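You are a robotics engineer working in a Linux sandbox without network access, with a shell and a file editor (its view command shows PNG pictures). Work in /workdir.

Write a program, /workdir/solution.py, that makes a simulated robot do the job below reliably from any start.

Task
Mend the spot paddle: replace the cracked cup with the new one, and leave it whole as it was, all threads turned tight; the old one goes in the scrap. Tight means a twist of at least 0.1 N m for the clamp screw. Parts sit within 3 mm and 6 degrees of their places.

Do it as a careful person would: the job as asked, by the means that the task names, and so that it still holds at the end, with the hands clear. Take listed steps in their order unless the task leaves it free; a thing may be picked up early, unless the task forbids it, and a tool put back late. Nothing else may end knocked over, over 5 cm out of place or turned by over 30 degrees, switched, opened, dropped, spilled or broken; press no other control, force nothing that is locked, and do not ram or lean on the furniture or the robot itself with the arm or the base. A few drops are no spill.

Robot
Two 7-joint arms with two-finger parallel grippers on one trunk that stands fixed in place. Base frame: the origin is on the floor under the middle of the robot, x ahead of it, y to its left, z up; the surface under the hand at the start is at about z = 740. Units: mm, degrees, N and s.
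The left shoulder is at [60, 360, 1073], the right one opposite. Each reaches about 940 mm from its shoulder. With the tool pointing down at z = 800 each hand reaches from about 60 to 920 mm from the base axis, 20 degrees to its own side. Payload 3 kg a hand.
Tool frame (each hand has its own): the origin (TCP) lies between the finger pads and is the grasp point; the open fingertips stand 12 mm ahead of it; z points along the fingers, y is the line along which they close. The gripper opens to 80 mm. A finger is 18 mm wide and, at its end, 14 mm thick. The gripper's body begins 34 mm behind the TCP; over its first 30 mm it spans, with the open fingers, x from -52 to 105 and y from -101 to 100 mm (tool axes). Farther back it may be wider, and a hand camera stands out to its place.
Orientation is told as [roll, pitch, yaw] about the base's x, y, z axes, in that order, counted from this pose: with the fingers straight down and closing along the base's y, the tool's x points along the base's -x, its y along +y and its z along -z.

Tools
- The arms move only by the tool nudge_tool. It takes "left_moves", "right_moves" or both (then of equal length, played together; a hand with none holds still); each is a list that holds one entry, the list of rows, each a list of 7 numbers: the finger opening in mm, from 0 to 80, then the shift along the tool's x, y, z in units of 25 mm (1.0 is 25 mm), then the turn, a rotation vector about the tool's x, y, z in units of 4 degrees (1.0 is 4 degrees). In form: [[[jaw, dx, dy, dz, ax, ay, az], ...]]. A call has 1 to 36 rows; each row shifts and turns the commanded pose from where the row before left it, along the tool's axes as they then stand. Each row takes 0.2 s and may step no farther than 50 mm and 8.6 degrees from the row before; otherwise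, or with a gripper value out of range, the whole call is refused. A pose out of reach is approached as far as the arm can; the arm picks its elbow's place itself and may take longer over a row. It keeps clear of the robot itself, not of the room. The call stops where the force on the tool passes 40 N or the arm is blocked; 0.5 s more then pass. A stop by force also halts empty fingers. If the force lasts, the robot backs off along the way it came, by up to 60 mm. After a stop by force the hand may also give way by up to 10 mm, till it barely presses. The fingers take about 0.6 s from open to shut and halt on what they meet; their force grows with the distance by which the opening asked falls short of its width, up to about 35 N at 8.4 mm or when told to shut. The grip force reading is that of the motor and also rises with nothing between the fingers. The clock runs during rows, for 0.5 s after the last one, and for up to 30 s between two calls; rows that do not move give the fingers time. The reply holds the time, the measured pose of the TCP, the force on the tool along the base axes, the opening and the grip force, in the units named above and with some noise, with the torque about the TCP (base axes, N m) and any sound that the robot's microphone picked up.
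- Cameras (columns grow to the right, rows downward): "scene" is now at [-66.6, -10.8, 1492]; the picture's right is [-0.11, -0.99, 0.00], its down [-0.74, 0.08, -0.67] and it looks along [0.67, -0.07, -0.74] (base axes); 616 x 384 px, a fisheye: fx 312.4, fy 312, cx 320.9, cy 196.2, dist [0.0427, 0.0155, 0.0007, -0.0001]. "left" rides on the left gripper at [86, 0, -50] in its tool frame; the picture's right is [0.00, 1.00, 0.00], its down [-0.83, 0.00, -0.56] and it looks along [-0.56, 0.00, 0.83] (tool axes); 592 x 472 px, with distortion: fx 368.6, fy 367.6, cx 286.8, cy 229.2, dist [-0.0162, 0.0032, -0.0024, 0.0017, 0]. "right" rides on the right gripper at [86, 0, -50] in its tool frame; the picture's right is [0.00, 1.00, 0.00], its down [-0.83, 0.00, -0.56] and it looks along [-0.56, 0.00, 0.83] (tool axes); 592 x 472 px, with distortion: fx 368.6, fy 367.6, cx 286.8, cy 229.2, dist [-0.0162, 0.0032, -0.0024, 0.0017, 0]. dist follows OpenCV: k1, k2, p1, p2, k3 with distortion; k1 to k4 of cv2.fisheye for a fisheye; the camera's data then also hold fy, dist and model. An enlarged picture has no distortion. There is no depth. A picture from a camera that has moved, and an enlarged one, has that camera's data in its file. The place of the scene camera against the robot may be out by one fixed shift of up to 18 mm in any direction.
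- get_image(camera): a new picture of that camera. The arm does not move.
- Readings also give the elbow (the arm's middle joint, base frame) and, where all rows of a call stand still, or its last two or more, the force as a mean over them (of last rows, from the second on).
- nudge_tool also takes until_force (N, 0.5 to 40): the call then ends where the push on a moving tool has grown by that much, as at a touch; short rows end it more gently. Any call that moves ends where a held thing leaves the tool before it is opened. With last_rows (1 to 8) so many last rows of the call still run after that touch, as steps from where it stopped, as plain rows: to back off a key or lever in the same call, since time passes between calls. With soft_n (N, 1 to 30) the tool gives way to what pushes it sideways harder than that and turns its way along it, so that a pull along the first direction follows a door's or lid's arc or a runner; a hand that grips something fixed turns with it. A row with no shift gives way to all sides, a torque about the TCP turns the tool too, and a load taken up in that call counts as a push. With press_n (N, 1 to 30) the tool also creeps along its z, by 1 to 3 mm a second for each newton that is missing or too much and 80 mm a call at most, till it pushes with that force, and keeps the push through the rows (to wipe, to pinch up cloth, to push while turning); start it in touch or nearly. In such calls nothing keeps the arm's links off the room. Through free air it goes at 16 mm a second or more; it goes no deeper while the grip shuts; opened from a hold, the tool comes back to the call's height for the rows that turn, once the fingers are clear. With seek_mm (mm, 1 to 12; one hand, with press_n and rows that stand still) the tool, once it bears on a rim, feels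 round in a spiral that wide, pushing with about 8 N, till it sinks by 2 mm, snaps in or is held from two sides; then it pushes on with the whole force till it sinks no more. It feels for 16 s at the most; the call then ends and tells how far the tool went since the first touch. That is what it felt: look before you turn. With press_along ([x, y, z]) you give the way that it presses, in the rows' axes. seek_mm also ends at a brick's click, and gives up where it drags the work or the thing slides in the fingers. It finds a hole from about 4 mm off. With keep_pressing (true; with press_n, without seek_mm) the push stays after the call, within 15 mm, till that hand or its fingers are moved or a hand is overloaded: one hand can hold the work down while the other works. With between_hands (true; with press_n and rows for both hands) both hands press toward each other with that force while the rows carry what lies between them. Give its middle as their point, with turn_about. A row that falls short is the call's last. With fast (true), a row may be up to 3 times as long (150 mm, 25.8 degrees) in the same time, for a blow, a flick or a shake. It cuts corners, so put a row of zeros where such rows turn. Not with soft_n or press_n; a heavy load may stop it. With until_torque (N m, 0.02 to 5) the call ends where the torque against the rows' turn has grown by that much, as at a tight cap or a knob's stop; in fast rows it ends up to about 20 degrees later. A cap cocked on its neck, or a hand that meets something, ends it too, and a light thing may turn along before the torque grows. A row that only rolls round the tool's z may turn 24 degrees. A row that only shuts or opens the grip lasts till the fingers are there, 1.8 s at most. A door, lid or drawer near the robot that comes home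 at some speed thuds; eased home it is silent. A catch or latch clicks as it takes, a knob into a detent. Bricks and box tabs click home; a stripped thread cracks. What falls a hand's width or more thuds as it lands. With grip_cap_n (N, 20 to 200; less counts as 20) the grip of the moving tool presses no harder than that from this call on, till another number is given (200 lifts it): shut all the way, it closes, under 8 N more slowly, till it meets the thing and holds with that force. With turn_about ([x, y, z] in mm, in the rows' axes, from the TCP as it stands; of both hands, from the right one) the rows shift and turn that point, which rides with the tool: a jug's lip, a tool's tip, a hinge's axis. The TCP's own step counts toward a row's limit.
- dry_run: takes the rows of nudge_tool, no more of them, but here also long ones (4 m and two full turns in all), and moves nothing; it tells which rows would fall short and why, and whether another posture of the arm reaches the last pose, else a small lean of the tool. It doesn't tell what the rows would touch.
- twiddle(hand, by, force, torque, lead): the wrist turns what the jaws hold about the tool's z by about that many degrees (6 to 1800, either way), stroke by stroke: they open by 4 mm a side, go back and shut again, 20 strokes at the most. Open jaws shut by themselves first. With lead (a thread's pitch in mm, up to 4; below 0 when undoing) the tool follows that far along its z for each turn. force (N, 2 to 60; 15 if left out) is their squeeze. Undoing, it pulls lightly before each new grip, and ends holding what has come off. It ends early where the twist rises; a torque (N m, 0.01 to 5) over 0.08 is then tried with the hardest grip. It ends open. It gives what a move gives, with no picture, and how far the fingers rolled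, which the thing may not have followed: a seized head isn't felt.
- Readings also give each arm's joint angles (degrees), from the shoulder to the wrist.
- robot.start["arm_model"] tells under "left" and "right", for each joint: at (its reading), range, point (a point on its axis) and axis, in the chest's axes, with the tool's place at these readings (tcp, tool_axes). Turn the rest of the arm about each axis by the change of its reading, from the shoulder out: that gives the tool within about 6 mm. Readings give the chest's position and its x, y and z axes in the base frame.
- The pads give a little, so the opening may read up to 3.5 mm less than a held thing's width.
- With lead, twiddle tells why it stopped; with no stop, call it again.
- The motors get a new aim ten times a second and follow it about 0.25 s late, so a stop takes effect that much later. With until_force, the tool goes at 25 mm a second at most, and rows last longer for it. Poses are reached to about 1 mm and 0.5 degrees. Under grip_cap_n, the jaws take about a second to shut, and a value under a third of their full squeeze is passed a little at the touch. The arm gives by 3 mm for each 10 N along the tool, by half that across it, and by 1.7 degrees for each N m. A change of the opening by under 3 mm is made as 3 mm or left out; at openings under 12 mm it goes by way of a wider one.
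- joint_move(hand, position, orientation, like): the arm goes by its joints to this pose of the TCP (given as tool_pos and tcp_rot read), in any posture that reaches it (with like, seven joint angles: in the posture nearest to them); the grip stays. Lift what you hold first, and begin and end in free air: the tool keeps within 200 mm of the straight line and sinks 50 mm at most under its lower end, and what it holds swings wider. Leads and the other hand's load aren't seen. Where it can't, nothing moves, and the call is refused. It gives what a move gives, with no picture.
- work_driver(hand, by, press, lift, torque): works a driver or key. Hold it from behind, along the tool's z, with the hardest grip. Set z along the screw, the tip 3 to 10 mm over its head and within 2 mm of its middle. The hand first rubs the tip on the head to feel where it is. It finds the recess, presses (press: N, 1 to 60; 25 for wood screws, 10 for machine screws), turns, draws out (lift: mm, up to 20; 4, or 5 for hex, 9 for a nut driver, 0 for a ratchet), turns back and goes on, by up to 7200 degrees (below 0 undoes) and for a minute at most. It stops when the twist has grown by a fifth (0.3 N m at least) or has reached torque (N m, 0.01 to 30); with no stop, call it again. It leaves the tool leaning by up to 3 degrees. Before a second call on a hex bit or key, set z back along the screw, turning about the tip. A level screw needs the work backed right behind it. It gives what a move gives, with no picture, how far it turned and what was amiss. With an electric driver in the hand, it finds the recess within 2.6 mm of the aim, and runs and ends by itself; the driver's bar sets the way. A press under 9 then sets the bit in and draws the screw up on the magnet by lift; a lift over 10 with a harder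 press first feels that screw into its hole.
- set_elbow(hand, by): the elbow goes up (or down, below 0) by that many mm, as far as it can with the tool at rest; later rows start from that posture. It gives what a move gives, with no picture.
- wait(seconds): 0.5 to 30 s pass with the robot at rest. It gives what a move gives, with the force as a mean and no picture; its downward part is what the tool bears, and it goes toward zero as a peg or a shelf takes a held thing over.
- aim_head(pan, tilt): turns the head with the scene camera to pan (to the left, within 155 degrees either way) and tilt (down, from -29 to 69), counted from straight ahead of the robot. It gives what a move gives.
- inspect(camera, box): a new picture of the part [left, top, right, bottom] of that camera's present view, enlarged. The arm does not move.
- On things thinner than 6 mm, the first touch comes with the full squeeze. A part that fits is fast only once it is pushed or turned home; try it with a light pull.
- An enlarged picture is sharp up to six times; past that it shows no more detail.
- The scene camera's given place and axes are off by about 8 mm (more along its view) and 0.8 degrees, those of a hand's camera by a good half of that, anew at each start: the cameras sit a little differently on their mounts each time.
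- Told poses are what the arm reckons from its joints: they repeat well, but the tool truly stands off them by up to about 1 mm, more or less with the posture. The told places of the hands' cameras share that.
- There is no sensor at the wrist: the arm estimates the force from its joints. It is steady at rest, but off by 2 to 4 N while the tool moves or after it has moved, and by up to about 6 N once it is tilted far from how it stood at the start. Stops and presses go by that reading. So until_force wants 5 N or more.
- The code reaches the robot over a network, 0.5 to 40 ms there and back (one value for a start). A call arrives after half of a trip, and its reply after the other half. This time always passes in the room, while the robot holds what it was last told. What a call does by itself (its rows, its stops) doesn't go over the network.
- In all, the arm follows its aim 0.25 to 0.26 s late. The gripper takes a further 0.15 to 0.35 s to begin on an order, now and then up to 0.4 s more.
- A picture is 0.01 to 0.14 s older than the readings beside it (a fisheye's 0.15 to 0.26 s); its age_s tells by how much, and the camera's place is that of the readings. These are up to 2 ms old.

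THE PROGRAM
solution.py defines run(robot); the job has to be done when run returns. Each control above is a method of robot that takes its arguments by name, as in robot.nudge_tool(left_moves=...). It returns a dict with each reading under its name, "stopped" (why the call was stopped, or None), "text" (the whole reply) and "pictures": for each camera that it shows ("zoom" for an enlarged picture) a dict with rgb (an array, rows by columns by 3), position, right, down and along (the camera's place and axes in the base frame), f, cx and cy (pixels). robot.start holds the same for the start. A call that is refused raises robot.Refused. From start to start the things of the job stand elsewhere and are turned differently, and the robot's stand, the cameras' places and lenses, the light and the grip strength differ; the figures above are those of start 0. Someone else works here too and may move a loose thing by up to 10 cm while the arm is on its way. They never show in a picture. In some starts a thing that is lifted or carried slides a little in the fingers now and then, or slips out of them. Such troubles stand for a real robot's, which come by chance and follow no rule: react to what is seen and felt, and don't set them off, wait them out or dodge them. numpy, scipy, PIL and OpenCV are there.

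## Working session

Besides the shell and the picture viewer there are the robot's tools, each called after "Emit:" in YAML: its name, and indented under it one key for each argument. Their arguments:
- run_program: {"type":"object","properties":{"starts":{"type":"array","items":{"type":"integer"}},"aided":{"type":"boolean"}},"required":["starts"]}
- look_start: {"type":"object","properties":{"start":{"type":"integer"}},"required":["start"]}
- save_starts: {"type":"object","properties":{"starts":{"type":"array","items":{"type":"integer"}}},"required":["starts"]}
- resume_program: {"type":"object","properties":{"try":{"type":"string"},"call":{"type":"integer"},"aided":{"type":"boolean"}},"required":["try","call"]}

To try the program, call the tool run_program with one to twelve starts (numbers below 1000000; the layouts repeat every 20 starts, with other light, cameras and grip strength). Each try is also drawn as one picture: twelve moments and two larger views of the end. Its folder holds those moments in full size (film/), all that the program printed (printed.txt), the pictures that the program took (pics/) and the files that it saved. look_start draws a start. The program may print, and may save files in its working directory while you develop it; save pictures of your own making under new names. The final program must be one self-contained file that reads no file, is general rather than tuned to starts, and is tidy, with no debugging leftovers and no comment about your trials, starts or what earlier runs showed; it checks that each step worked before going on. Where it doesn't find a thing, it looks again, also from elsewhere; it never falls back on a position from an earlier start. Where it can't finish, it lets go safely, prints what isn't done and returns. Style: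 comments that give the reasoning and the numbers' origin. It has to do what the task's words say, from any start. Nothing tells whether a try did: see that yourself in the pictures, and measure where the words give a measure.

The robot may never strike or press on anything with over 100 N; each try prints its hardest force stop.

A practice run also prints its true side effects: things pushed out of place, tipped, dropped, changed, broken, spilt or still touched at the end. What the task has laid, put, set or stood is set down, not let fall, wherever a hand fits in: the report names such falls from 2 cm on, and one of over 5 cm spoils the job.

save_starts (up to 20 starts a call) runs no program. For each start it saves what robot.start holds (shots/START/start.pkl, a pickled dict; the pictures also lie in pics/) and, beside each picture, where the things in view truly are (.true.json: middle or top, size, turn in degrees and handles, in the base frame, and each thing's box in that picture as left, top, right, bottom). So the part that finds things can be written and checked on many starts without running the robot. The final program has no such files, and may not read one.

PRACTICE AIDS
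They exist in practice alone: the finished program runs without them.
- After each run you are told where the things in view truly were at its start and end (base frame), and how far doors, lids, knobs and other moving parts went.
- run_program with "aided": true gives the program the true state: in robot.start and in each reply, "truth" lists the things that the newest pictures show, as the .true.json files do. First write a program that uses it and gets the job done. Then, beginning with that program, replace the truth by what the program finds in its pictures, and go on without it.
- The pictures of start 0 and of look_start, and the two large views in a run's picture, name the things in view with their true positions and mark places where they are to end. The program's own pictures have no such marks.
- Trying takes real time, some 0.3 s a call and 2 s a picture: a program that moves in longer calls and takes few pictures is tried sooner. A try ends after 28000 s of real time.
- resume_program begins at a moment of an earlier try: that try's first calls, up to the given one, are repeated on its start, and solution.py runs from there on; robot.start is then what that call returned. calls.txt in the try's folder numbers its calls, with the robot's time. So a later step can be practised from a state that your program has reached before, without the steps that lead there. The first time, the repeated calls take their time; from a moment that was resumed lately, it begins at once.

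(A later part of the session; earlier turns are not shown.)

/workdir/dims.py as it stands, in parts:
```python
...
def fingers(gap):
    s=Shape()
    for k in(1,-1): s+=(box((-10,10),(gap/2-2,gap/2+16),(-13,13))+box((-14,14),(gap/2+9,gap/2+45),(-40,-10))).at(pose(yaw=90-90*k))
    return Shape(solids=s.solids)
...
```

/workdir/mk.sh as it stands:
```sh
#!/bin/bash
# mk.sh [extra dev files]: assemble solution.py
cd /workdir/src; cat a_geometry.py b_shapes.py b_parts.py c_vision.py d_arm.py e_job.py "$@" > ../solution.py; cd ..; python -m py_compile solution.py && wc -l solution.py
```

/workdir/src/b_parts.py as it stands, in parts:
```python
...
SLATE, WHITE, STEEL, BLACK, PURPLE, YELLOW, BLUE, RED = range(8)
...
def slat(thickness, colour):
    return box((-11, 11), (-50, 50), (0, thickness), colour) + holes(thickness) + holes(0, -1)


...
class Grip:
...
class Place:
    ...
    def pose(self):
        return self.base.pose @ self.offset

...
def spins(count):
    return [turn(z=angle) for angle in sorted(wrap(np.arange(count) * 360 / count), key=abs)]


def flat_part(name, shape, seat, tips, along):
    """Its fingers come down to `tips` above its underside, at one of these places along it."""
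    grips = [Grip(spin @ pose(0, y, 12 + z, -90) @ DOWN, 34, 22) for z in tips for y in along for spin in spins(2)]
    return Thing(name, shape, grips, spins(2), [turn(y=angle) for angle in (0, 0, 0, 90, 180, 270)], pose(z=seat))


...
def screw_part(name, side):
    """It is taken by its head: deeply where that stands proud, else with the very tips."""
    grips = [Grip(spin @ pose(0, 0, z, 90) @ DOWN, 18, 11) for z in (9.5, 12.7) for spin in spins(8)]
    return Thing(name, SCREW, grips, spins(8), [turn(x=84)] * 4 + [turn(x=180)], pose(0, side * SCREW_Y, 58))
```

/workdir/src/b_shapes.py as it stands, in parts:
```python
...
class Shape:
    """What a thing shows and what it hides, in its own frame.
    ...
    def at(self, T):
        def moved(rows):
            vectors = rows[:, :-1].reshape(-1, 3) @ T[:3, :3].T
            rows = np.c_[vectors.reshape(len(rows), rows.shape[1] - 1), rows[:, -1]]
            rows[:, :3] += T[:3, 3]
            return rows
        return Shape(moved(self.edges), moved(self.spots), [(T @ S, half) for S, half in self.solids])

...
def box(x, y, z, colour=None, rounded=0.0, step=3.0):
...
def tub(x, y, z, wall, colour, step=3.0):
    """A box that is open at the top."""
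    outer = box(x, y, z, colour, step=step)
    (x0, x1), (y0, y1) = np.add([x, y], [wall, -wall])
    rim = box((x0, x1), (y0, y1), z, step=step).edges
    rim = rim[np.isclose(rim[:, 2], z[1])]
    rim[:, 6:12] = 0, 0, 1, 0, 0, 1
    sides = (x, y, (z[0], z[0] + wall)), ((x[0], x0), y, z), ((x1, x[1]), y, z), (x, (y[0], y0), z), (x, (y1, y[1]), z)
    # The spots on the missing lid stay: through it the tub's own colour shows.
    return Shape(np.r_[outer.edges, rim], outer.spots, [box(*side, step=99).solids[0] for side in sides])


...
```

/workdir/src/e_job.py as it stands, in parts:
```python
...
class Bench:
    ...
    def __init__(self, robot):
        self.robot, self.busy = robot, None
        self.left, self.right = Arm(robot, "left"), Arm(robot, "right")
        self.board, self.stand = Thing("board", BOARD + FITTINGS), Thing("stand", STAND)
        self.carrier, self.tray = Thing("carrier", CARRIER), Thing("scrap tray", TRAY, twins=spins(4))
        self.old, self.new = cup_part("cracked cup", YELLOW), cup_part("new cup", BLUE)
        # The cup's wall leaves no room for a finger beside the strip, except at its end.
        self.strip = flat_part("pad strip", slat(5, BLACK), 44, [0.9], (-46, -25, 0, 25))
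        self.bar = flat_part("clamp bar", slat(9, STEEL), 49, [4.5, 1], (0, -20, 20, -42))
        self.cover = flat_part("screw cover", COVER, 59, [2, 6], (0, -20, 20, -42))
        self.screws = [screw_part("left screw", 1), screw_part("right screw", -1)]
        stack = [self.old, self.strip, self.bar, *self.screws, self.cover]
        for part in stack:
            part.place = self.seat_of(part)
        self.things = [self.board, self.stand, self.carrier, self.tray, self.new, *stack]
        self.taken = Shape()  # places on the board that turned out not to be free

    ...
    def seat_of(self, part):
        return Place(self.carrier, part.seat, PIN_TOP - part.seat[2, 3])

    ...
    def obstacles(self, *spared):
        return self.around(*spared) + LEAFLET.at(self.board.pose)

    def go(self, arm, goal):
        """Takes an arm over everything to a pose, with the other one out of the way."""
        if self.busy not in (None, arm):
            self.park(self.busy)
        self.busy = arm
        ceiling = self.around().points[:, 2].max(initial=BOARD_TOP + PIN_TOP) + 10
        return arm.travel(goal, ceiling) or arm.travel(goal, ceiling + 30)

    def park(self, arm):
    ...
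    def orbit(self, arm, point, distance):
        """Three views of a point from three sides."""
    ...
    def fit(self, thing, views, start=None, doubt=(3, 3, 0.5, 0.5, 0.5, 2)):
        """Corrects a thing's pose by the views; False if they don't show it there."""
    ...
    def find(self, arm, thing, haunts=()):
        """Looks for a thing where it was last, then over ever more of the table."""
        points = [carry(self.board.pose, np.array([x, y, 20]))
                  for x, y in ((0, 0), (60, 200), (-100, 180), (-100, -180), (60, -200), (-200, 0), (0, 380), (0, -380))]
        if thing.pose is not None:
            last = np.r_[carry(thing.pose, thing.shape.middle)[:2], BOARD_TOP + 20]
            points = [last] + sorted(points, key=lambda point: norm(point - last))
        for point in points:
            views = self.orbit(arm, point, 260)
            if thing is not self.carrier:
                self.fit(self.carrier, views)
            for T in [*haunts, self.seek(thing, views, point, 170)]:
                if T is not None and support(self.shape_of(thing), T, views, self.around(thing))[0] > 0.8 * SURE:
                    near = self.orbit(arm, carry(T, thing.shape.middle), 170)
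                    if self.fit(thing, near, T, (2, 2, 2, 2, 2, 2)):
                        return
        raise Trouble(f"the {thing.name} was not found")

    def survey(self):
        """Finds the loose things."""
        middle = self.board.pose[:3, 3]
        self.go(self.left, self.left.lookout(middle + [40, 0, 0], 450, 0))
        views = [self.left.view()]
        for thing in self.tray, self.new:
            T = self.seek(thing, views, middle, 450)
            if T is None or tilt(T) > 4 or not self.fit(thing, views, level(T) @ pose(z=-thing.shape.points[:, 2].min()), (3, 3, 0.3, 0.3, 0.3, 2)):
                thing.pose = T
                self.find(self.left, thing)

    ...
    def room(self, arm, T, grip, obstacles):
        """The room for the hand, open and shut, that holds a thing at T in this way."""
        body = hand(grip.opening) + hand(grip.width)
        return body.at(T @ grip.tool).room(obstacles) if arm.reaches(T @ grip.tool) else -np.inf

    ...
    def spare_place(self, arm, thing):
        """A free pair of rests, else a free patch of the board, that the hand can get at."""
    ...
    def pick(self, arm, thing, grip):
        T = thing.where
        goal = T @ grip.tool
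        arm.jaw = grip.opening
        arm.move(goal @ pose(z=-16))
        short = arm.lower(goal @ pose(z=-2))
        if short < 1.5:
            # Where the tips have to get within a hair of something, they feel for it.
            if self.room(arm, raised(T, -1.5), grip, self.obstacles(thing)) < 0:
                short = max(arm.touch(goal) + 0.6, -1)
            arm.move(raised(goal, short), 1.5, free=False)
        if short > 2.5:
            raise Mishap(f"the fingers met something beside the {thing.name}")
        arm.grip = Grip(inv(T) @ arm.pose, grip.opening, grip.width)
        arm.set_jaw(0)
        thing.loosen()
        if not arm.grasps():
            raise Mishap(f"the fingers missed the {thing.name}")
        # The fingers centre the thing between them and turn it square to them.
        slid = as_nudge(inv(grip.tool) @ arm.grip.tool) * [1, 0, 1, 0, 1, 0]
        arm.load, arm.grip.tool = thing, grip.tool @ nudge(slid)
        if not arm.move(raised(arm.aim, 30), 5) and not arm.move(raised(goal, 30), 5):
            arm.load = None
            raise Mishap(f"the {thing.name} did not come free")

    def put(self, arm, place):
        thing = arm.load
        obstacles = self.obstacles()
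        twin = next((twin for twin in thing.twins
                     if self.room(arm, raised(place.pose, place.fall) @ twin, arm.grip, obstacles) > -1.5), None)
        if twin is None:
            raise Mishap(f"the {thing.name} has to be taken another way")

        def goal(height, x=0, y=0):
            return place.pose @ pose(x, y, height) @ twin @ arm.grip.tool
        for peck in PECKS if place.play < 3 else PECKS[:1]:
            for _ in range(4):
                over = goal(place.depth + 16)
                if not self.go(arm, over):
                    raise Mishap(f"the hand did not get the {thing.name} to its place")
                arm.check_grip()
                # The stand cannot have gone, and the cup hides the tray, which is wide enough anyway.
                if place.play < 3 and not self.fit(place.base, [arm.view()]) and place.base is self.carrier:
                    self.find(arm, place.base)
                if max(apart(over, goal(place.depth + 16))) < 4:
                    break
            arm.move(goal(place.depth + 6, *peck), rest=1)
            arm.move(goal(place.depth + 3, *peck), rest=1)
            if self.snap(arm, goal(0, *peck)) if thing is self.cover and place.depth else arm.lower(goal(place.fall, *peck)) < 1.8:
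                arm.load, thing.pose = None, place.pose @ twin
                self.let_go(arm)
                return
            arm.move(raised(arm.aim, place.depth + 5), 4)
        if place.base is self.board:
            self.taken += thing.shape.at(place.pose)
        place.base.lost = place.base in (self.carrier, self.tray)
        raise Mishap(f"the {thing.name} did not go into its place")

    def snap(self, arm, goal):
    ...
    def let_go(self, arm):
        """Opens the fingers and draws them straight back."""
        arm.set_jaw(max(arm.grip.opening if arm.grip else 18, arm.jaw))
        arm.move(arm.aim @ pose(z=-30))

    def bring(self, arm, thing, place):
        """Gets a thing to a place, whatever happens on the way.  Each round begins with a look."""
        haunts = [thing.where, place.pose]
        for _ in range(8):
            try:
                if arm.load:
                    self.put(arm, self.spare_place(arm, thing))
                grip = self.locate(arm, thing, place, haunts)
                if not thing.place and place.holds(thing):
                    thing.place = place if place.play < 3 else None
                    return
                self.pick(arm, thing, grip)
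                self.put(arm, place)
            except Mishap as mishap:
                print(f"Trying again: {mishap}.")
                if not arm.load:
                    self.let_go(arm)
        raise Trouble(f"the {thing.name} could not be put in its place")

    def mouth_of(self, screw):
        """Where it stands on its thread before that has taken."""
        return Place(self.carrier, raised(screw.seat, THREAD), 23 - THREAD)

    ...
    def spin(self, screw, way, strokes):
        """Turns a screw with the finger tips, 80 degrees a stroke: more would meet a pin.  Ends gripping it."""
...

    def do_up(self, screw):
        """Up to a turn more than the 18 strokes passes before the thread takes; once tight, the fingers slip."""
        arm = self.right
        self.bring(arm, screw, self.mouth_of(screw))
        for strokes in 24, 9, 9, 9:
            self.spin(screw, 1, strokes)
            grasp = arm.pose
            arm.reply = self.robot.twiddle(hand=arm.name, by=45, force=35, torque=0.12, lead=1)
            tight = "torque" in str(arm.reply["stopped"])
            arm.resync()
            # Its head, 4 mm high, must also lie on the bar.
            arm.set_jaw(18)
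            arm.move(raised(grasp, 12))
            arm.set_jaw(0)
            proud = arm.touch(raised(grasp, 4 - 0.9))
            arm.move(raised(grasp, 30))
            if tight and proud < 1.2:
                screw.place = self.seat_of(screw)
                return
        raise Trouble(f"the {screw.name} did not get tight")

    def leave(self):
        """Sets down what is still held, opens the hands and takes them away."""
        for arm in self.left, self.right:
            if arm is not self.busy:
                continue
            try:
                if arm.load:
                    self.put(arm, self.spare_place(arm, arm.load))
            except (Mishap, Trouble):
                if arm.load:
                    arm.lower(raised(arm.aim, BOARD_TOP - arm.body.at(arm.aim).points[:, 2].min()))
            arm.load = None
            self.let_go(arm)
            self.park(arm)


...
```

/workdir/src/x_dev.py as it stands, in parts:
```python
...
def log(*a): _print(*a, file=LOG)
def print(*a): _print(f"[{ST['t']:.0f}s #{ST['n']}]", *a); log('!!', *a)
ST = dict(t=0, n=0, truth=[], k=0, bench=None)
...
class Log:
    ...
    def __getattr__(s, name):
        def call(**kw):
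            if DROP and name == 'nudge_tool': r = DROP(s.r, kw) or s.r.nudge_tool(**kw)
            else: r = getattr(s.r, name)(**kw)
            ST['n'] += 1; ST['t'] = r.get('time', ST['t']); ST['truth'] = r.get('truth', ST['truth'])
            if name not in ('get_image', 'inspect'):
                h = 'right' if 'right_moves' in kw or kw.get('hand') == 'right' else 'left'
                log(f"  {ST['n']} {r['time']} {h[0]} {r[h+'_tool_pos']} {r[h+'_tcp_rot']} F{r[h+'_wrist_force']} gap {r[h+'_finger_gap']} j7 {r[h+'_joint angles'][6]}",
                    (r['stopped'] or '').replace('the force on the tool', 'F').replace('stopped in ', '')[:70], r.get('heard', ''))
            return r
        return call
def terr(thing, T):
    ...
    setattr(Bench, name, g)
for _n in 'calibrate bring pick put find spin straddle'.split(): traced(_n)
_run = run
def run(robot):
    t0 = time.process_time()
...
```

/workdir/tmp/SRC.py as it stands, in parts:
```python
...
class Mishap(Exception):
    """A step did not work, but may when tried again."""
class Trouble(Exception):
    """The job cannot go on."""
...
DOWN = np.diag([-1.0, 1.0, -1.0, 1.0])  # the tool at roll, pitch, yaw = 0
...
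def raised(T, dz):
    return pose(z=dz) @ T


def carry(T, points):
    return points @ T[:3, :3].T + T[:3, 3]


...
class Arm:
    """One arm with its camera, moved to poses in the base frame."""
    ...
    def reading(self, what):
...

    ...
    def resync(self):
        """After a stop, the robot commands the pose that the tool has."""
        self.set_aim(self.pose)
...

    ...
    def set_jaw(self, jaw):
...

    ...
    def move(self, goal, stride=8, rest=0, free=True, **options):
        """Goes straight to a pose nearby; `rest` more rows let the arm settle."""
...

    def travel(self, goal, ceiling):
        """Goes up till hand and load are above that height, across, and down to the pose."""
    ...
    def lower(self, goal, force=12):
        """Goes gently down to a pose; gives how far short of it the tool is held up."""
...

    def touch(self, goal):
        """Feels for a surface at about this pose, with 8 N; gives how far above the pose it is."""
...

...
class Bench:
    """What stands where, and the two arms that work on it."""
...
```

```bash
cd /workdir && python - <<'E'
import re
def sub(f, a, b):
    s=open(f).read(); assert s.count(a)==1,(f,a,s.count(a)); open(f,'w').write(s.replace(a,b))
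sub('src/b_shapes.py','''    # The spots on the missing lid stay: through it the tub's own colour shows.
    return Shape(np.r_[outer.edges, rim], outer.spots, [box(*side, step=99).solids[0] for side in sides])''',
'''    outer.spots[outer.spots[:, 5] > 0, 2] = z[0] + wall  # from the lid to the floor
    return Shape(np.r_[outer.edges, rim], outer.spots, [box(*side, step=99).solids[0] for side in sides])''')
sub('src/b_parts.py','''def flat_part(name, shape, seat, tips, along):
    """Its fingers come down to `tips` above its underside, at one of these places along it."""
    grips = [Grip(spin @ pose(0, y, 12 + z, -90) @ DOWN, 34, 22) for z in tips for y in along for spin in spins(2)]''',
'''def flat_part(name, shape, seat, tips, along, opening=34):
    """The fingers come down to `tips` above its underside, at one of these places along it."""
    grips = [Grip(spin @ pose(0, y, 12 + z, -90) @ DOWN, opening, 22) for z in tips for y in along for spin in spins(2)]''')
sub('src/b_parts.py','''    """It is taken by its head: deeply where that stands proud, else with the very tips."""
    grips = [Grip(spin @ pose(0, 0, z, 90) @ DOWN, 18, 11) for z in (9.5, 12.7) for spin in spins(8)]''',
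'''    """It is taken by its head: deeply where that stands proud, else with the very tips, one of which can feel the stand."""
    grips = [Grip(spin @ pose(0, 0, z, yaw) @ DOWN, 18, 11) for z, yaw in ((9.5, 90), (12.9, 0)) for spin in spins(8)]''')
f='src/e_job.py'
sub(f,'''        # The cup's wall leaves no room for a finger beside the strip, except at its end.
        self.strip = flat_part("pad strip", slat(5, BLACK), 44, [0.9], (-46, -25, 0, 25))''',
'''        # The cup's wall leaves no room for a finger beside the strip, except at its end;
        # opened to 28 mm, that finger can feel the cup's flange.
        self.strip = flat_part("pad strip", slat(5, BLACK), 44, [0.9], (-46, -25, 0, 25), 28)''')
sub(f,'''        return arm.travel(goal, ceiling) or arm.travel(goal, ceiling + 30)
''','''        for higher in 0, 40:
            if arm.travel(goal, ceiling + higher):
                return True
            arm.move(raised(arm.aim, 40))
        return False
''')
sub(f,'''            views = self.orbit(arm, point, 260)
            if thing is not self.carrier:
                self.fit(self.carrier, views)
            for T''','''            views = self.orbit(arm, point, 260)
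            for T''')
sub(f,'''    def survey(self):''','''    def confirm(self, arm, thing):
        """Makes sure that a thing is still where it was, or finds it anew."""
        if thing.lost or not self.fit(thing, self.orbit(arm, carry(thing.pose, thing.shape.middle), 260)):
            thing.lost = True
            self.find(arm, thing)

    def survey(self):''')
sub(f,'''            if self.room(arm, raised(T, -1.5), grip, self.obstacles(thing)) < 0:
                short = max(arm.touch(goal) + 0.6, -1)
            arm.move(raised(goal, short), 1.5, free=False)''',
'''            near = self.room(arm, raised(T, -1.5), grip, self.obstacles(thing)) < 0
            short = arm.touch(raised(goal, -0.9)) if near else 0
            short *= short > -1.6  # else they felt nothing
            arm.move(raised(goal, short), 1.5, free=False)''')
sub(f,'''        if not arm.move(raised(arm.aim, 30), 5) and not arm.move(raised(goal, 30), 5):
            arm.load = None
            raise Mishap(f"the {thing.name} did not come free")
''','''        # What jams on the pins takes the carrier along, which drags the arm down by 4 mm
        # or more.  The cover is pulled briskly, so that the carrier's inertia helps.
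        goal = arm.aim
        for height in 9, 18, 27, 36:
            if not arm.move(raised(goal, height), 9 if thing is self.cover else 4.5, free=False) or arm.lag < -3:
                arm.load = None
                arm.lower(goal)
                raise Mishap(f"the {thing.name} did not come free")
''')
sub(f,'''        twin = next((twin for twin in thing.twins
                     if self.room(arm, raised(place.pose, place.fall) @ twin, arm.grip, obstacles) > -1.5), None)
        if twin is None:
            raise''','''        rooms = [min(self.room(arm, raised(place.pose, place.fall) @ twin, arm.grip, obstacles), 1) for twin in thing.twins]
        twin = thing.twins[np.argmax(np.round(rooms, 1))]
        if max(rooms) < -1.5:
            raise''')
sub(f,'''                if not self.go(arm, over):
                    raise Mishap''','''                if not self.go(arm, over):
                    self.avoid(thing, place)
                    raise Mishap''')
sub(f,'''        if place.base is self.board:
            self.taken += thing.shape.at(place.pose)
        place.base.lost = place.base in (self.carrier, self.tray)
        raise Mishap(f"the {thing.name} did not go into its place")
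''','''        self.avoid(thing, place)
        raise Mishap(f"the {thing.name} did not go into its place")

    def avoid(self, thing, place):
        if place.base is self.board:
            self.taken += thing.shape.at(place.pose)
''')
sub(f,'''        for _ in range(8):
            try:
                if arm.load:
                    self.put(arm, self.spare_place(arm, thing))
''','''        shaken = False
        for _ in range(10):
            try:
                if shaken:
                    self.confirm(arm, self.carrier)
                if arm.load:
                    self.put(arm, self.spare_place(arm, thing))
                if place.base is self.tray and (shaken or thing.place):
                    self.confirm(arm, self.tray)
                shaken = False
''')
sub(f,'''                print(f"Trying again: {mishap}.")
''','''                print(f"Trying again: {mishap}.")
                shaken = True
''')
s=open(f).read()
a=s.index('    def do_up(self, screw):'); b=s.index('    def leave(self):')
s=s[:a]+'''    def proud(self):
        """How far the head just let go of stands above the bar, felt with shut fingers.  It is 4 mm high."""
        arm, grasp = self.right, self.right.pose
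        arm.set_jaw(18)
        arm.move(raised(grasp, 12))
        arm.set_jaw(0)
        height = arm.touch(raised(grasp, 4 - 0.9))
        arm.move(raised(grasp, 30))
        return height

    def do_up(self, screw):
        """Turns a screw down, and on till the fingers slip on it, which they do at about 0.2 N m."""
        arm = self.right
        self.bring(arm, screw, self.mouth_of(screw))
        for strokes in 21, 9, 9, 9, None:
            if strokes is None:
                raise Trouble(f"the {screw.name} did not go down")
            self.spin(screw, 1, strokes)
            if self.proud() < 1:
                break
        screw.place = self.seat_of(screw)
        # 6 strokes make up for that last millimetre.  The wrist's estimate of
        # the twist strays by 0.1 N m, so it may take some tries to confirm it.
        for strokes in 6, *[0, 3] * 5:
            self.spin(screw, 1, strokes)
            arm.reply = self.robot.twiddle(hand=arm.name, by=70, force=35, torque=0.11, lead=1)
            arm.resync()
            self.let_go(arm)
            if "torque" in str(arm.reply["stopped"]):
                return
        raise Trouble(f"the {screw.name} did not get tight")

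'''+s[b:]
open(f,'w').write(s)
E
grep -n "def let_go" -A4 src/e_job.py; grep -n "DROP\|def call" src/x_dev.py | head
```

```text
317:    def let_go(self, arm):
318-        """Opens the fingers and draws them straight back."""
319-        arm.set_jaw(max(arm.grip.opening if arm.grip else 18, arm.jaw))
320-        arm.move(arm.aim @ pose(z=-30))
321-
6:DROP = None
15:        def call(**kw):
16:            if DROP and name == 'nudge_tool': r = DROP(s.r, kw) or s.r.nudge_tool(**kw)
```

```bash
cd /workdir && python - <<'E'
def sub(f, a, b):
    s=open(f).read(); assert s.count(a)==1,(f,a,s.count(a)); open(f,'w').write(s.replace(a,b))
sub('src/e_job.py','''            try:
                if shaken:
''','''            try:
                if thing.lost:
                    self.find(arm, thing, haunts)
                if shaken:
''')
E
awk '/HELD v6/,/straddle/' runs/028_start123/log.txt | cut -c1-120
cat > src/x_w.py <<'E'

def run(robot):
    a = Arm(robot, 'left'); a.jaw = 34
    T = pose(405, 0, 748 + 49 + 12 + 2, -90) @ DOWN
    a.travel(raised(T, 30), 830); a.move(T, 3); a.set_jaw(0)
    for h in range(0, 16, 2):
        a.move(raised(T, h), 1, rest=3, free=False)
        print(h, a.reading('wrist_force'), round(a.lag, 1), a.gap)
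    a.move(T, 1); a.set_jaw(34); a.move(raised(T, 40))
E
./mk.sh x_w.py
```

```text
HELD v6 screw cover [0.9, 0.91, 0.92] [ 0.1  0.  -0.3 -0.  -0.2 -0.2] ERR [-0.2 -0.6 -0.3] yaw -0.4 tilt 0/0
  30 56.7 l [313.5, 189.0, 776.6] [0.0, 0.1, -90.2] F[-1.3, 0.3, 0.2] gap 21.1 j7 -8.7  
  31 57.6 l [313.6, 190.2, 773.3] [0.0, 0.1, -90.2] F[-1.7, -0.3, 0.4] gap 21.1 j7 -6.6  
  32 58.5 l [313.3, 190.2, 771.6] [0.1, 0.1, -90.2] F[-1.9, -0.2, 0.9] gap 21.1 j7 -5.6  
  33 59.6 l [313.4, 190.3, 771.6] [0.0, 0.1, -89.7] F[-1.8, -0.3, 1.2] gap 34.2 j7 -5.1  
  34 60.9 l [313.8, 190.8, 801.2] [0.0, 0.1, -89.7] F[-0.3, -0.1, -0.9] gap 34.2 j7 -29.1  
  35 63.4 l [313.4, 189.8, 815.1] [-0.1, 0.0, -90.2] F[-1.2, -0.1, 0.4] gap 34.2 j7 -57.8  
FIT v7 screw cover True 0.91 0.76 at [311.2 190.3 755.9  -0.    0.    0.5] moved [-2.1  0.3  0.1 -0.   0.   0.6] ERR [ 0
> spin left screw -1 21
> straddle left screw 50
HELD v62 right screw [0.78, 0.76, 0.75] [-0.1 -0.4 -0.1 -0.1 -0.1 -0. ] ERR [0.2 0.3 0.2] yaw -40.2 tilt 0/1
FIT v63 carrier True 0.76 0.83 at [403.8   0.1 747.9  -0.   -0.1  -0. ] moved [-0.5  0.4  0.  -0.2  0.1  0. ] ERR [-0.2 
  411 836.4 r [404.2, -35.5, 847.7] [0.1, 0.1, 89.9] F[-0.2, 0.2, 0.1] gap 9.5 j7 -29.2  
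  412 837.3 r [403.9, -35.7, 844.4] [0.2, 0.1, 89.8] F[-0.7, -0.3, -0.9] gap 9.5 j7 -28.7  
  413 840.8 r [404.3, -35.6, 823.4] [0.2, 0.1, 89.8] F[-1.9, -0.9, -0.6] gap 9.5 j7 -25.2  
  414 841.9 r [404.3, -35.6, 823.4] [0.2, 0.1, 89.8] F[-1.9, -0.9, -0.5] gap 17.7 j7 -25.2  
  415 843.2 r [404.0, -35.9, 853.4] [0.2, 0.1, 89.8] F[-1.8, 0.2, -0.9] gap 17.7 j7 -30.3  
  416 844.6 r [403.7, -35.5, 864.2] [0.2, 0.1, 89.8] F[-1.2, -0.4, -0.8] gap 17.7 j7 -32.4  
FIT v64 right screw True 0.75 1.00 at [403.3 -37.7 809.9  -0.   -0.1  -0. ] moved [-0.4 -1.9 -0.   0.   0.  -0. ] ERR [-
FIT v65 carrier True 0.81 0.88 at [403.4  -0.  747.8  -0.   -0.1  -0. ] moved [-0.4 -0.2 -0.   0.  -0.  -0. ] ERR [-0.6 
> spin right screw 1 24
> straddle right screw 130
HELD v69 screw cover [0.93, 0.92, 0.9] [-0.5  0.1 -0.3 -0.   0.1 -0. ] ERR [ 0.4  0.1 -0.2] yaw -0.4 tilt 0/0
FIT v70 carrier True 0.73 0.89 at [403.3  -1.8 747.8   0.   -0.   -0.4] moved [-0.3 -0.7 -0.1  0.   0.   0.1] ERR [ 0.3 
  472 1038.2 l [403.5, -1.4, 830.2] [0.1, 0.4, -90.4] F[-3.4, 1.0, -0.3] gap 21.2 j7 -38.8  
  473 1039.1 l [403.9, -1.5, 826.5] [0.1, 0.4, -90.4] F[-2.6, 0.6, -0.9] gap 21.2 j7 -38.7  
  474 1041.1 l [403.2, -1.3, 820.9] [0.1, 0.4, -90.4] F[-3.1, -0.3, -0.1] gap 21.2 j7 -38.4 row 5 (left hand): F changed
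  475 1041.8 l [403.2, -1.4, 820.9] [0.0, 0.5, -90.4] F[-3.7, 1.5, 2.8] gap 21.2 j7 -38.4  
  476 1042.7 l [403.2, -1.5, 820.8] [0.0, 0.5, -90.5] F[-4.7, 2.6, 7.6] gap 21.2 j7 -38.5  
  477 1043.6 l [403.2, -1.5, 820.7] [0.0, 0.5, -90.5] F[-5.9, 4.0, 12.0] gap 21.2 j7 -38.5  
  478 1044.5 l [403.3, -1.5, 820.6] [0.0, 0.5, -90.5] F[-7.1, 5.4, 17.1] gap 21.2 j7 -38.4  
  479 1045.5 l [403.0, -1.0, 819.8] [0.0, 0.5, -90.5] F[-7.6, 6.4, 19.5] gap 21.2 j7 -38.5  snap
  480 1046.8 l [403.0, -1.0, 819.8] [0.0, 0.5, -90.5] F[-3.5, 1.9, 1.9] gap 21.2 j7 -38.4  
  481 1047.9 l [403.0, -1.0, 819.8] [0.0, 0.5, -90.5] F[-2.4, 0.2, 0.0] gap 34.3 j7 -38.4  
  482 1049.2 l [403.4, -1.0, 849.6] [0.0, 0.5, -90.5] F[-0.4, -0.3, -0.9] gap 34.3 j7 -39.6  
  483 1050.8 l [403.6, -1.8, 865.4] [0.0, 0.5, -90.5] F[-1.0, 0.3, -0.7] gap 34.3 j7 -40.2  
FIT v71 screw cover True 0.99 0.76 at [403.   -1.8 806.8  -0.   -0.   -0.5] moved [-0.3 -0.  -0.  -0.   0.  -0.1] ERR [-
FIT v72 carrier True 0.79 0.80 at [403.   -1.6 748.    0.1   0.1  -0.7] moved [-0.3  0.2  0.2  0.   0.1 -0.3] ERR [ 0.1 
!! The paddle is mended.
  485 1051.9 l [403.6, -1.8, 865.4] [0.0, 0.5, -90.5] F[-1.0, 0.2, -0.6] gap 34.3 j7 -40.2  
  486 1053.2 l [403.4, -2.6, 895.7] [0.1, 0.5, -90.5] F[-0.5, 0.2, -0.6] gap 34.3 j7 -41.3  
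  487 1056.5 l [449.4, 430.7, 1019.6] [-0.3, 0.0, 0.1] F[-1.3, -0.8, -1.7] gap 34.3 j7 -6.6  
1266 solution.py
```

Emit:
resume_program:
  try: "028_start123"
  call: 35
  aided: true

```text
start 123: the program crashed; ended at 63 s after 0 calls; force stops 0; side effects: none; picture: runs/029_start123/film.png
truly, at the start (base frame, mm): new cup middle [523.0, 139.0, 765.0], turned -83.0 degrees; clamp bar middle [405.0, 0.0, 801.0], turned -90.0 degrees; screw cover middle [405.0, 0.0, 813.0], turned -90.0 degrees; cracked cup middle [364.0, 0.0, 783.0], turned -90.0 degrees; scrap top [525.0, -140.0, 752.0], turned -90.0 degrees; red scrap tray middle [525.0, -140.0, 760.0], turned -90.0 degrees; spot paddle leaflet middle [745.0, -25.0, 873.0], turned -85.0 degrees; cross screwdriver middle [385.0, -258.0, 763.0], turned 0.0 degrees; spot paddle board middle [435.0, 0.0, 756.0], turned -90.0 degrees; paddle carrier middle [377.0, 0.0, 780.0], turned -90.0 degrees; yellow sorting bin middle [900.0, 395.0, 767.0], turned -90.0 degrees; grey sorting bin middle [900.0, -395.0, 767.0], turned -90.0 degrees
truly, at the end (base frame, mm): new cup middle [523.0, 139.0, 765.0], turned -83.0 degrees; clamp bar middle [405.0, 0.0, 801.0], turned -90.0 degrees; screw cover middle [311.0, 191.0, 762.0], turned -89.0 degrees; cracked cup middle [364.0, 0.0, 783.0], turned -90.0 degrees; scrap top [525.0, -140.0, 752.0], turned -90.0 degrees; paddle carrier middle [377.0, 0.0, 780.0], turned -90.0 degrees; spot paddle board middle [435.0, 0.0, 756.0], turned -90.0 degrees; cross screwdriver middle [385.0, -258.0, 763.0], turned 0.0 degrees; red scrap tray middle [525.0, -140.0, 760.0], turned -90.0 degrees
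Traceback (most recent call last):
  File "solution.py", line 1260, in run
    a = Arm(robot, 'left'); a.jaw = 34
  File "solution.py", line 615, in __init__
    told, camera = robot.start["pictures"][name], np.eye(4)
                   ~~~~~~~~~~~~~~~~~~~~~~~^^^^^^
KeyError: 'left'
```

```bash
cd /workdir && sed -i "s/^    a = Arm(robot, 'left'); a.jaw = 34/    robot.start['pictures'] = robot.get_image(camera='left')['pictures']; a = Arm(robot, 'left'); a.jaw = 34/" src/x_w.py && ./mk.sh x_w.py
```

```text
1266 solution.py
```

Emit:
resume_program:
  try: "028_start123"
  call: 35
  aided: true

```text
start 123: the program ran to its end; ended at 88 s after 15 calls; force stops 0; side effects: none; picture: runs/030_start123/film.png
truly, at the start (base frame, mm): new cup middle [523.0, 139.0, 765.0], turned -83.0 degrees; clamp bar middle [405.0, 0.0, 801.0], turned -90.0 degrees; screw cover middle [405.0, 0.0, 813.0], turned -90.0 degrees; cracked cup middle [364.0, 0.0, 783.0], turned -90.0 degrees; scrap top [525.0, -140.0, 752.0], turned -90.0 degrees; red scrap tray middle [525.0, -140.0, 760.0], turned -90.0 degrees; spot paddle leaflet middle [745.0, -25.0, 873.0], turned -85.0 degrees; cross screwdriver middle [385.0, -258.0, 763.0], turned 0.0 degrees; spot paddle board middle [435.0, 0.0, 756.0], turned -90.0 degrees; paddle carrier middle [377.0, 0.0, 780.0], turned -90.0 degrees; yellow sorting bin middle [900.0, 395.0, 767.0], turned -90.0 degrees; grey sorting bin middle [900.0, -395.0, 767.0], turned -90.0 degrees
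truly, at the end (base frame, mm): new cup middle [523.0, 139.0, 765.0], turned -83.0 degrees; clamp bar middle [408.0, 1.0, 801.0], turned -90.0 degrees; screw cover middle [311.0, 191.0, 762.0], turned -89.0 degrees; cracked cup middle [368.0, 1.0, 783.0], turned -90.0 degrees; scrap top [525.0, -140.0, 752.0], turned -90.0 degrees; paddle carrier middle [380.0, 1.0, 780.0], turned -90.0 degrees; spot paddle board middle [435.0, 0.0, 756.0], turned -90.0 degrees; red scrap tray middle [525.0, -140.0, 760.0], turned -90.0 degrees; cross screwdriver middle [385.0, -258.0, 763.0], turned 0.0 degrees; spot paddle leaflet middle [745.0, -25.0, 873.0], turned -85.0 degrees
0 [-1.2, 0.6, 5.6] 1.6 20.9
2 [0.0, -0.5, 0.3] -0.4 20.9
4 [-2.4, -1.9, -4.7] -2.4 20.9
6 [1.2, -3.0, -11.2] -4.4 20.9
8 [-1.2, -0.6, -16.5] -5.4 20.9
10 [0.4, -0.5, -16.1] -5.6 20.9
12 [-1.1, 0.6, -17.5] -5.7 20.9
14 [-1.1, 0.1, -17.5] -5.4 20.9
```

```bash
cd /workdir; for r in runs/024_*; do echo == $r; grep -n -B4 "pop" $r/printed.txt | head -5 | cut -c1-130; done 2>&1 | head -90
```

```text
== runs/024_start101
27-  34 51.7 l [504.7, -49.7, 821.0] [-0.1, -0.1, -89.9] F[0.1, -0.6, -5.5] gap 21.3 29.9 el1291 j7 -31.5  
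28-   lag -2.6 [748.0, 811.0]
29-  35 52.6 l [504.7, -49.7, 821.1] [-0.1, -0.1, -89.9] F[0.8, -1.2, -11.4] gap 21.3 30.0 el1291 j7 -31.5  
30-   lag -5.0 [748.0, 811.0]
31:  36 53.6 l [505.3, -49.6, 828.6] [0.0, -0.1, -89.9] F[-1.8, 0.3, -1.6] gap 21.3 30.2 el1295 j7 -31.8  {'heard': 'pop'}
== runs/024_start102
25-  32 48.9 l [554.8, 50.2, 821.1] [0.1, -0.2, -89.9] F[-0.1, -0.6, -0.4] gap 21.2 31.6 el1302 j7 -41.2  
26-   T screw cover [555.0, 50.0, 813.0] -90.0 0
27-  34 49.9 l [554.8, 50.2, 821.1] [0.1, -0.2, -89.9] F[0.5, -1.2, -6.0] gap 21.2 32.4 el1302 j7 -41.2  
28-   lag -2.4 [748.0, 811.0]
29:  35 50.9 l [555.1, 50.0, 826.6] [0.1, -0.2, -89.9] F[-0.1, -0.5, -0.7] gap 21.2 31.9 el1305 j7 -41.5  {'heard': 'pop'}
== runs/024_start103
21-   T screw cover [405.0, 0.0, 813.0] -90.0 0
22-   T paddle carrier [377.0, 0.0, 780.0] -90.0 0
23-  30 47.8 l [404.6, 0.5, 831.3] [-0.1, 0.0, -90.1] F[1.0, -1.7, 1.3] gap 36.4 0.2 el1346 j7 -29.7  
24-  31 49.1 l [406.0, -0.1, 821.0] [-0.1, 0.0, -90.1] F[-0.3, 0.0, 2.4] gap 36.4 0.1 el1340 j7 -28.6  
25:  32 50.3 l [404.7, -0.2, 820.6] [-0.2, 0.1, -90.1] F[-4.4, -1.5, 0.7] gap 21.3 28.3 el1340 j7 -28.7  {'heard': 'pop'}
== runs/024_start104
25-  32 49.8 l [504.7, -99.9, 821.2] [-0.1, 0.0, -89.7] F[1.3, 0.6, 0.3] gap 21.4 35.1 el1267 j7 -26.2  
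26-   T screw cover [505.0, -100.0, 813.0] -90.0 0
27-  34 50.7 l [504.7, -99.9, 821.2] [-0.1, 0.0, -89.7] F[2.2, -0.6, -5.3] gap 21.4 35.1 el1267 j7 -26.2  
28-   lag -2.4 [748.0, 811.0]
29:  35 51.6 l [504.7, -99.9, 826.8] [-0.1, 0.0, -89.7] F[2.6, 0.3, -0.8] gap 21.4 34.2 el1270 j7 -26.4  {'heard': 'pop'}
== runs/024_start105
27-  34 52.1 l [405.1, -49.7, 821.2] [0.1, 0.1, -90.1] F[1.1, -1.0, -4.4] gap 21.2 33.0 el1319 j7 -18.6  
28-   lag -2.4 [748.0, 811.0]
29-  35 53.1 l [405.1, -49.5, 821.2] [0.1, 0.2, -90.0] F[2.0, -2.4, -12.2] gap 21.2 32.4 el1319 j7 -18.5  
30-   lag -4.9 [748.0, 811.0]
31:  36 54.0 l [405.2, -50.4, 828.8] [0.1, 0.1, -90.1] F[-0.6, 1.5, 0.4] gap 21.2 33.6 el1323 j7 -19.2  {'heard': 'pop'}
== runs/024_start106
27-  34 50.5 l [455.2, -49.9, 821.0] [-0.1, 0.1, -90.0] F[-0.7, -2.1, -5.7] gap 21.2 33.0 el1303 j7 -23.2  
28-   lag -2.5 [748.0, 811.0]
29-  35 51.5 l [455.2, -49.9, 821.0] [-0.1, 0.1, -90.0] F[-0.4, -2.8, -11.8] gap 21.2 33.3 el1303 j7 -23.2  
30-   lag -5.0 [748.0, 811.0]
31:  36 52.4 l [455.1, -50.3, 828.2] [0.0, 0.0, -90.0] F[-0.9, -0.8, -1.4] gap 21.2 32.8 el1306 j7 -22.8  {'heard': 'pop'}
== runs/024_start107
27-  34 50.9 l [455.1, -0.2, 821.1] [-0.2, 0.0, -90.1] F[0.7, -0.6, -5.8] gap 21.0 39.9 el1325 j7 -31.5  
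28-   lag -2.5 [748.0, 811.0]
29-  35 51.8 l [455.0, -0.1, 821.1] [-0.2, 0.0, -90.1] F[2.5, -1.6, -13.9] gap 21.0 39.8 el1325 j7 -31.5  
30-   lag -4.9 [748.0, 811.0]
31:  36 52.7 l [455.0, 0.1, 828.4] [-0.1, 0.0, -90.1] F[0.6, -0.7, -0.3] gap 21.0 40.2 el1329 j7 -32.1  {'heard': 'pop'}
== runs/024_start108
27-  34 49.8 l [505.3, -99.9, 821.0] [-0.1, 0.2, -90.1] F[-0.3, 1.5, -3.4] gap 21.3 36.8 el1266 j7 -26.3  
28-   lag -2.5 [748.0, 811.0]
29-  35 50.7 l [505.3, -99.8, 821.0] [-0.1, 0.2, -90.1] F[-0.2, 1.1, -9.1] gap 21.3 37.0 el1266 j7 -26.3  
30-   lag -5.0 [748.0, 811.0]
31:  36 51.6 l [505.3, -99.8, 828.4] [-0.1, 0.2, -90.1] F[-2.4, -0.6, 1.3] gap 21.3 37.4 el1270 j7 -26.6  {'heard': 'pop'}
== runs/024_start109
27-  34 50.6 l [454.5, -0.2, 821.5] [0.0, -0.1, -90.1] F[1.9, -1.0, -6.2] gap 21.1 43.4 el1326 j7 -31.4  
28-   lag -2.2 [748.0, 811.0]
29-  35 51.5 l [454.5, -0.2, 821.5] [0.0, -0.1, -90.1] F[2.3, -1.8, -12.4] gap 21.1 43.0 el1326 j7 -31.4  
30-   lag -4.7 [748.0, 811.0]
31:  36 52.4 l [454.7, 0.2, 828.3] [0.1, -0.2, -90.1] F[1.1, -0.1, -0.9] gap 21.1 42.8 el1329 j7 -31.9  {'heard': 'pop'}
== runs/024_start110
25-  32 50.2 l [404.4, -50.5, 821.3] [-0.1, 0.0, -90.0] F[-2.6, 0.9, 1.2] gap 21.1 29.8 el1323 j7 -22.1  
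26-   T screw cover [405.0, -50.0, 813.0] -90.0 0
27-  34 51.1 l [404.4, -50.5, 821.3] [-0.2, 0.0, -90.0] F[-3.4, -0.1, -3.3] gap 21.1 30.1 el1323 j7 -22.2  
28-   lag -2.4 [748.0, 811.0]
29:  35 52.0 l [406.0, -50.1, 825.9] [-0.1, 0.0, -89.9] F[-1.4, 0.8, -0.1] gap 21.1 29.7 el1325 j7 -22.5  {'heard': 'pop'}
== runs/024_start111
27-  34 50.2 l [405.2, -49.9, 820.7] [-0.1, 0.0, -89.8] F[1.9, -1.1, -6.5] gap 21.1 40.3 el1325 j7 -23.4  
28-   lag -2.6 [748.0, 811.0]
29-  35 51.1 l [405.2, -49.9, 820.7] [-0.1, 0.0, -89.8] F[2.6, -2.4, -12.2] gap 21.1 39.7 el1325 j7 -23.4  
30-   lag -5.1 [748.0, 811.0]
31:  36 52.0 l [405.4, -50.0, 827.6] [0.0, 0.0, -89.9] F[1.3, 0.5, -2.7] gap 21.0 39.8 el1328 j7 -24.0  {'heard': 'pop'}
== runs/024_start112
25-  32 50.3 l [405.1, -0.0, 820.8] [-0.1, 0.0, -90.1] F[1.5, -0.8, 0.9] gap 21.1 38.3 el1340 j7 -27.4  
26-   T screw cover [405.0, 0.0, 813.0] -90.0 0
27-  34 51.3 l [405.1, -0.0, 820.8] [-0.1, 0.0, -90.1] F[1.5, -2.0, -5.2] gap 21.1 37.6 el1340 j7 -27.5  
28-   lag -2.6 [748.0, 811.0]
29:  35 52.4 l [405.2, -0.0, 826.3] [-0.1, 0.0, -90.1] F[-0.7, 0.2, 0.2] gap 21.1 37.5 el1342 j7 -28.0  {'heard': 'pop'}
```

```bash
cd /workdir && rm src/x_w.py && sed -i "s/for _n in 'calibrate bring pick put find spin straddle'.split()/for _n in 'calibrate bring pick put find confirm spin straddle'.split()/" src/x_dev.py && python - <<'E'
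f='src/x_dev.py'; s=open(f).read()
s=s.replace("""[:70], r.get('heard', ''))
""","""[:70], r.get('heard', ''))
                if name == 'twiddle': log('TWIDDLE', r['stopped'], r.get('fingers rolled'), r.get('strokes'), [(t['centre'][1], t['yaw']) for t in ST['truth'] if t['name'] == 'clamp screw'])
""")
s=s.replace("_run = run\n","""_proud = Bench.proud
def proud(self):
    h = _proud(self); log('PROUD', round(h, 1), 'grip', ST.get('grip')); return h
Bench.proud = proud
_run = run
""")
s=s.replace("ST['n'] += 1;","ST['grip'] = max(ST.get('grip', 0), r.get('right_grasp_force', 0)); ST['n'] += 1;")
open(f,'w').write(s)
E
./mk.sh x_dev.py && python t10.py 2>&1 | tail -22 | cut -c1-200
```

```text
1344 solution.py
0 screw  g0 3.0/10.5 left s g0 1.5/-2.5 right  g0 1.5/-2.5 clamp  g0 1.5/11.5 [ -8. 190.   0.] pad st g0 0.5/7.5 cracke g0 20.0/13.3 new cu g0 17.5/20.0 pad st g0 7.5/0.5 clamp  g0 11.5/1.5 left s g8 
1 screw  g0 3.0/10.5 left s g0 1.5/-2.5 right  g0 1.5/-2.5 clamp  g0 1.5/11.5 [ -8. 190.   0.] pad st g0 0.5/7.5 cracke g0 20.0/13.3 new cu g3 2.3/27.1 pad st g0 7.5/0.5 clamp  g0 11.5/1.5 left s g8 0
2 screw  g0 3.0/10.5 left s g0 1.5/-2.5 right  g0 1.5/-2.5 clamp  g0 1.5/11.5 [ -8. 190.   0.] pad st g0 0.5/7.5 cracke g0 20.0/13.3 new cu g0 17.5/20.0 pad st g0 7.5/0.5 clamp  g0 11.5/1.5 left s g8 
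3 screw  g0 3.0/10.5 left s g0 1.5/-2.5 right  g0 1.5/-2.5 clamp  g0 1.5/11.5 [ -8. 190.   0.] pad st g0 0.5/7.5 cracke g0 20.0/13.3 new cu g0 17.5/20.0 pad st g0 7.5/0.5 clamp  g0 11.5/1.5 left s g8 
4 screw  g0 3.0/10.5 left s g0 1.5/-2.5 right  g0 1.5/-2.5 clamp  g0 1.5/11.5 [ -8. 190.   0.] pad st g0 0.5/7.5 cracke g0 20.0/13.3 new cu g0 4.6/20.0 pad st g0 7.5/0.5 clamp  g0 11.5/1.5 left s g8 0
5 screw  g0 3.0/10.5 left s g0 1.5/-2.5 right  g0 1.5/-2.5 clamp  g0 1.5/11.5 [ -8. 190.   0.] pad st g0 0.5/7.5 cracke g0 20.0/13.3 new cu g0 17.1/20.0 pad st g0 7.5/0.5 clamp  g0 11.5/1.5 left s g8 
6 screw  g0 3.0/10.5 left s g0 1.5/-2.5 right  g0 1.5/-2.5 clamp  g0 1.5/11.5 [ -8. 190.   0.] pad st g0 0.5/7.5 cracke g0 20.0/13.3 new cu g0 4.7/20.0 pad st g0 7.5/0.5 clamp  g0 11.5/1.5 left s g8 0
7 screw  g0 3.0/10.5 left s g0 1.5/-2.5 right  g0 1.5/-2.5 clamp  g0 1.5/11.5 [ -8. 190.   0.] pad st g0 0.5/7.5 cracke g0 20.0/13.3 new cu g0 12.2/20.0 pad st g0 7.5/0.5 clamp  g0 11.5/1.5 left s g8 
8 screw  g0 3.0/10.5 left s g0 1.5/-2.5 right  g0 1.5/-2.5 clamp  g0 1.5/11.5 [ -8. 190.   0.] pad st g0 0.5/7.5 cracke g0 20.0/13.3 new cu g0 3.9/20.0 pad st g0 7.5/0.5 clamp  g0 11.5/1.5 left s g8 0
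9 screw  g0 3.0/10.5 left s g0 1.5/-2.5 right  g0 1.5/-2.5 clamp  g0 1.5/11.5 [ -8. 190.   0.] pad st g0 0.5/7.5 cracke g0 20.0/13.3 new cu g0 17.5/20.0 pad st g0 7.5/0.5 clamp  g0 11.5/1.5 left s g8 
10 screw  g0 3.0/10.5 left s g0 1.5/-2.5 right  g0 1.5/-2.5 clamp  g0 1.5/11.5 [ -8. 190.   0.] pad st g0 0.5/7.5 cracke g0 20.0/13.3 new cu g0 5.9/20.0 pad st g0 7.5/0.5 clamp  g0 11.5/1.5 left s g8 
11 screw  g0 3.0/10.5 left s g0 1.5/-2.5 right  g0 1.5/-2.5 clamp  g0 1.5/11.5 [ -8. 190.   0.] pad st g0 0.5/7.5 cracke g0 20.0/13.3 new cu g0 17.5/20.0 pad st g0 7.5/0.5 clamp  g0 11.5/1.5 left s g8
12 screw  g0 3.0/10.5 left s g0 1.5/-2.5 right  g0 1.5/-2.5 clamp  g0 1.5/11.5 [ -8. 190.   0.] pad st g0 0.5/7.5 cracke g0 20.0/13.3 new cu g6 17.1/26.5 pad st g0 7.5/0.5 clamp  g0 11.5/1.5 left s g8
13 screw  g0 3.0/10.5 left s g0 1.5/-2.5 right  g0 1.5/-2.5 clamp  g0 1.5/11.5 [ -8. 190.   0.] pad st g0 0.5/7.5 cracke g0 20.0/13.3 new cu g6 3.7/26.5 pad st g0 7.5/0.5 clamp  g0 11.5/1.5 left s g8 
14 screw  g0 3.0/10.5 left s g0 1.5/-2.5 right  g0 1.5/-2.5 clamp  g0 1.5/11.5 [ -8. 190.   0.] pad st g0 0.5/7.5 cracke g0 20.0/13.3 new cu g0 17.5/20.0 pad st g0 7.5/0.5 clamp  g0 11.5/1.5 left s g8
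15 screw  g0 3.0/10.5 left s g0 1.5/-2.5 right  g0 1.5/-2.5 clamp  g0 1.5/11.5 [ -8. 190.   0.] pad st g0 0.5/7.5 cracke g0 20.0/13.3 new cu g1 14.7/10.5 pad st g0 7.5/0.5 clamp  g0 11.5/1.5 left s g8
16 screw  g0 3.0/10.5 left s g0 1.5/-2.5 right  g0 1.5/-2.5 clamp  g0 1.5/11.5 [ -8. 190.   0.] pad st g0 0.5/7.5 cracke g0 20.0/13.3 new cu g0 5.1/20.0 pad st g0 7.5/0.5 clamp  g0 11.5/1.5 left s g8 
17 screw  g0 3.0/10.5 left s g0 1.5/-2.5 right  g0 1.5/-2.5 clamp  g0 1.5/11.5 [ -8. 190.   0.] pad st g0 0.5/6.9 cracke g0 20.0/13.3 new cu g0 17.0/20.0 pad st g0 7.5/0.5 clamp  g0 11.5/1.5 left s g8
18 screw  g0 3.0/10.5 left s g0 1.5/-2.5 right  g0 1.5/-2.5 clamp  g0 1.5/11.5 [ -8. 190.   0.] pad st g0 0.5/7.5 cracke g0 20.0/13.3 new cu g2 3.0/20.0 pad st g0 7.5/0.5 clamp  g0 11.5/1.5 left s g8 
19 screw  g0 3.0/10.5 left s g0 1.5/-2.5 right  g0 1.5/-2.5 clamp  g0 1.5/11.5 [ -8. 190.   0.] pad st g0 0.5/7.5 cracke g0 20.0/13.3 new cu g3 2.3/27.1 pad st g0 7.5/0.5 clamp  g0 11.5/1.5 left s g8 
```

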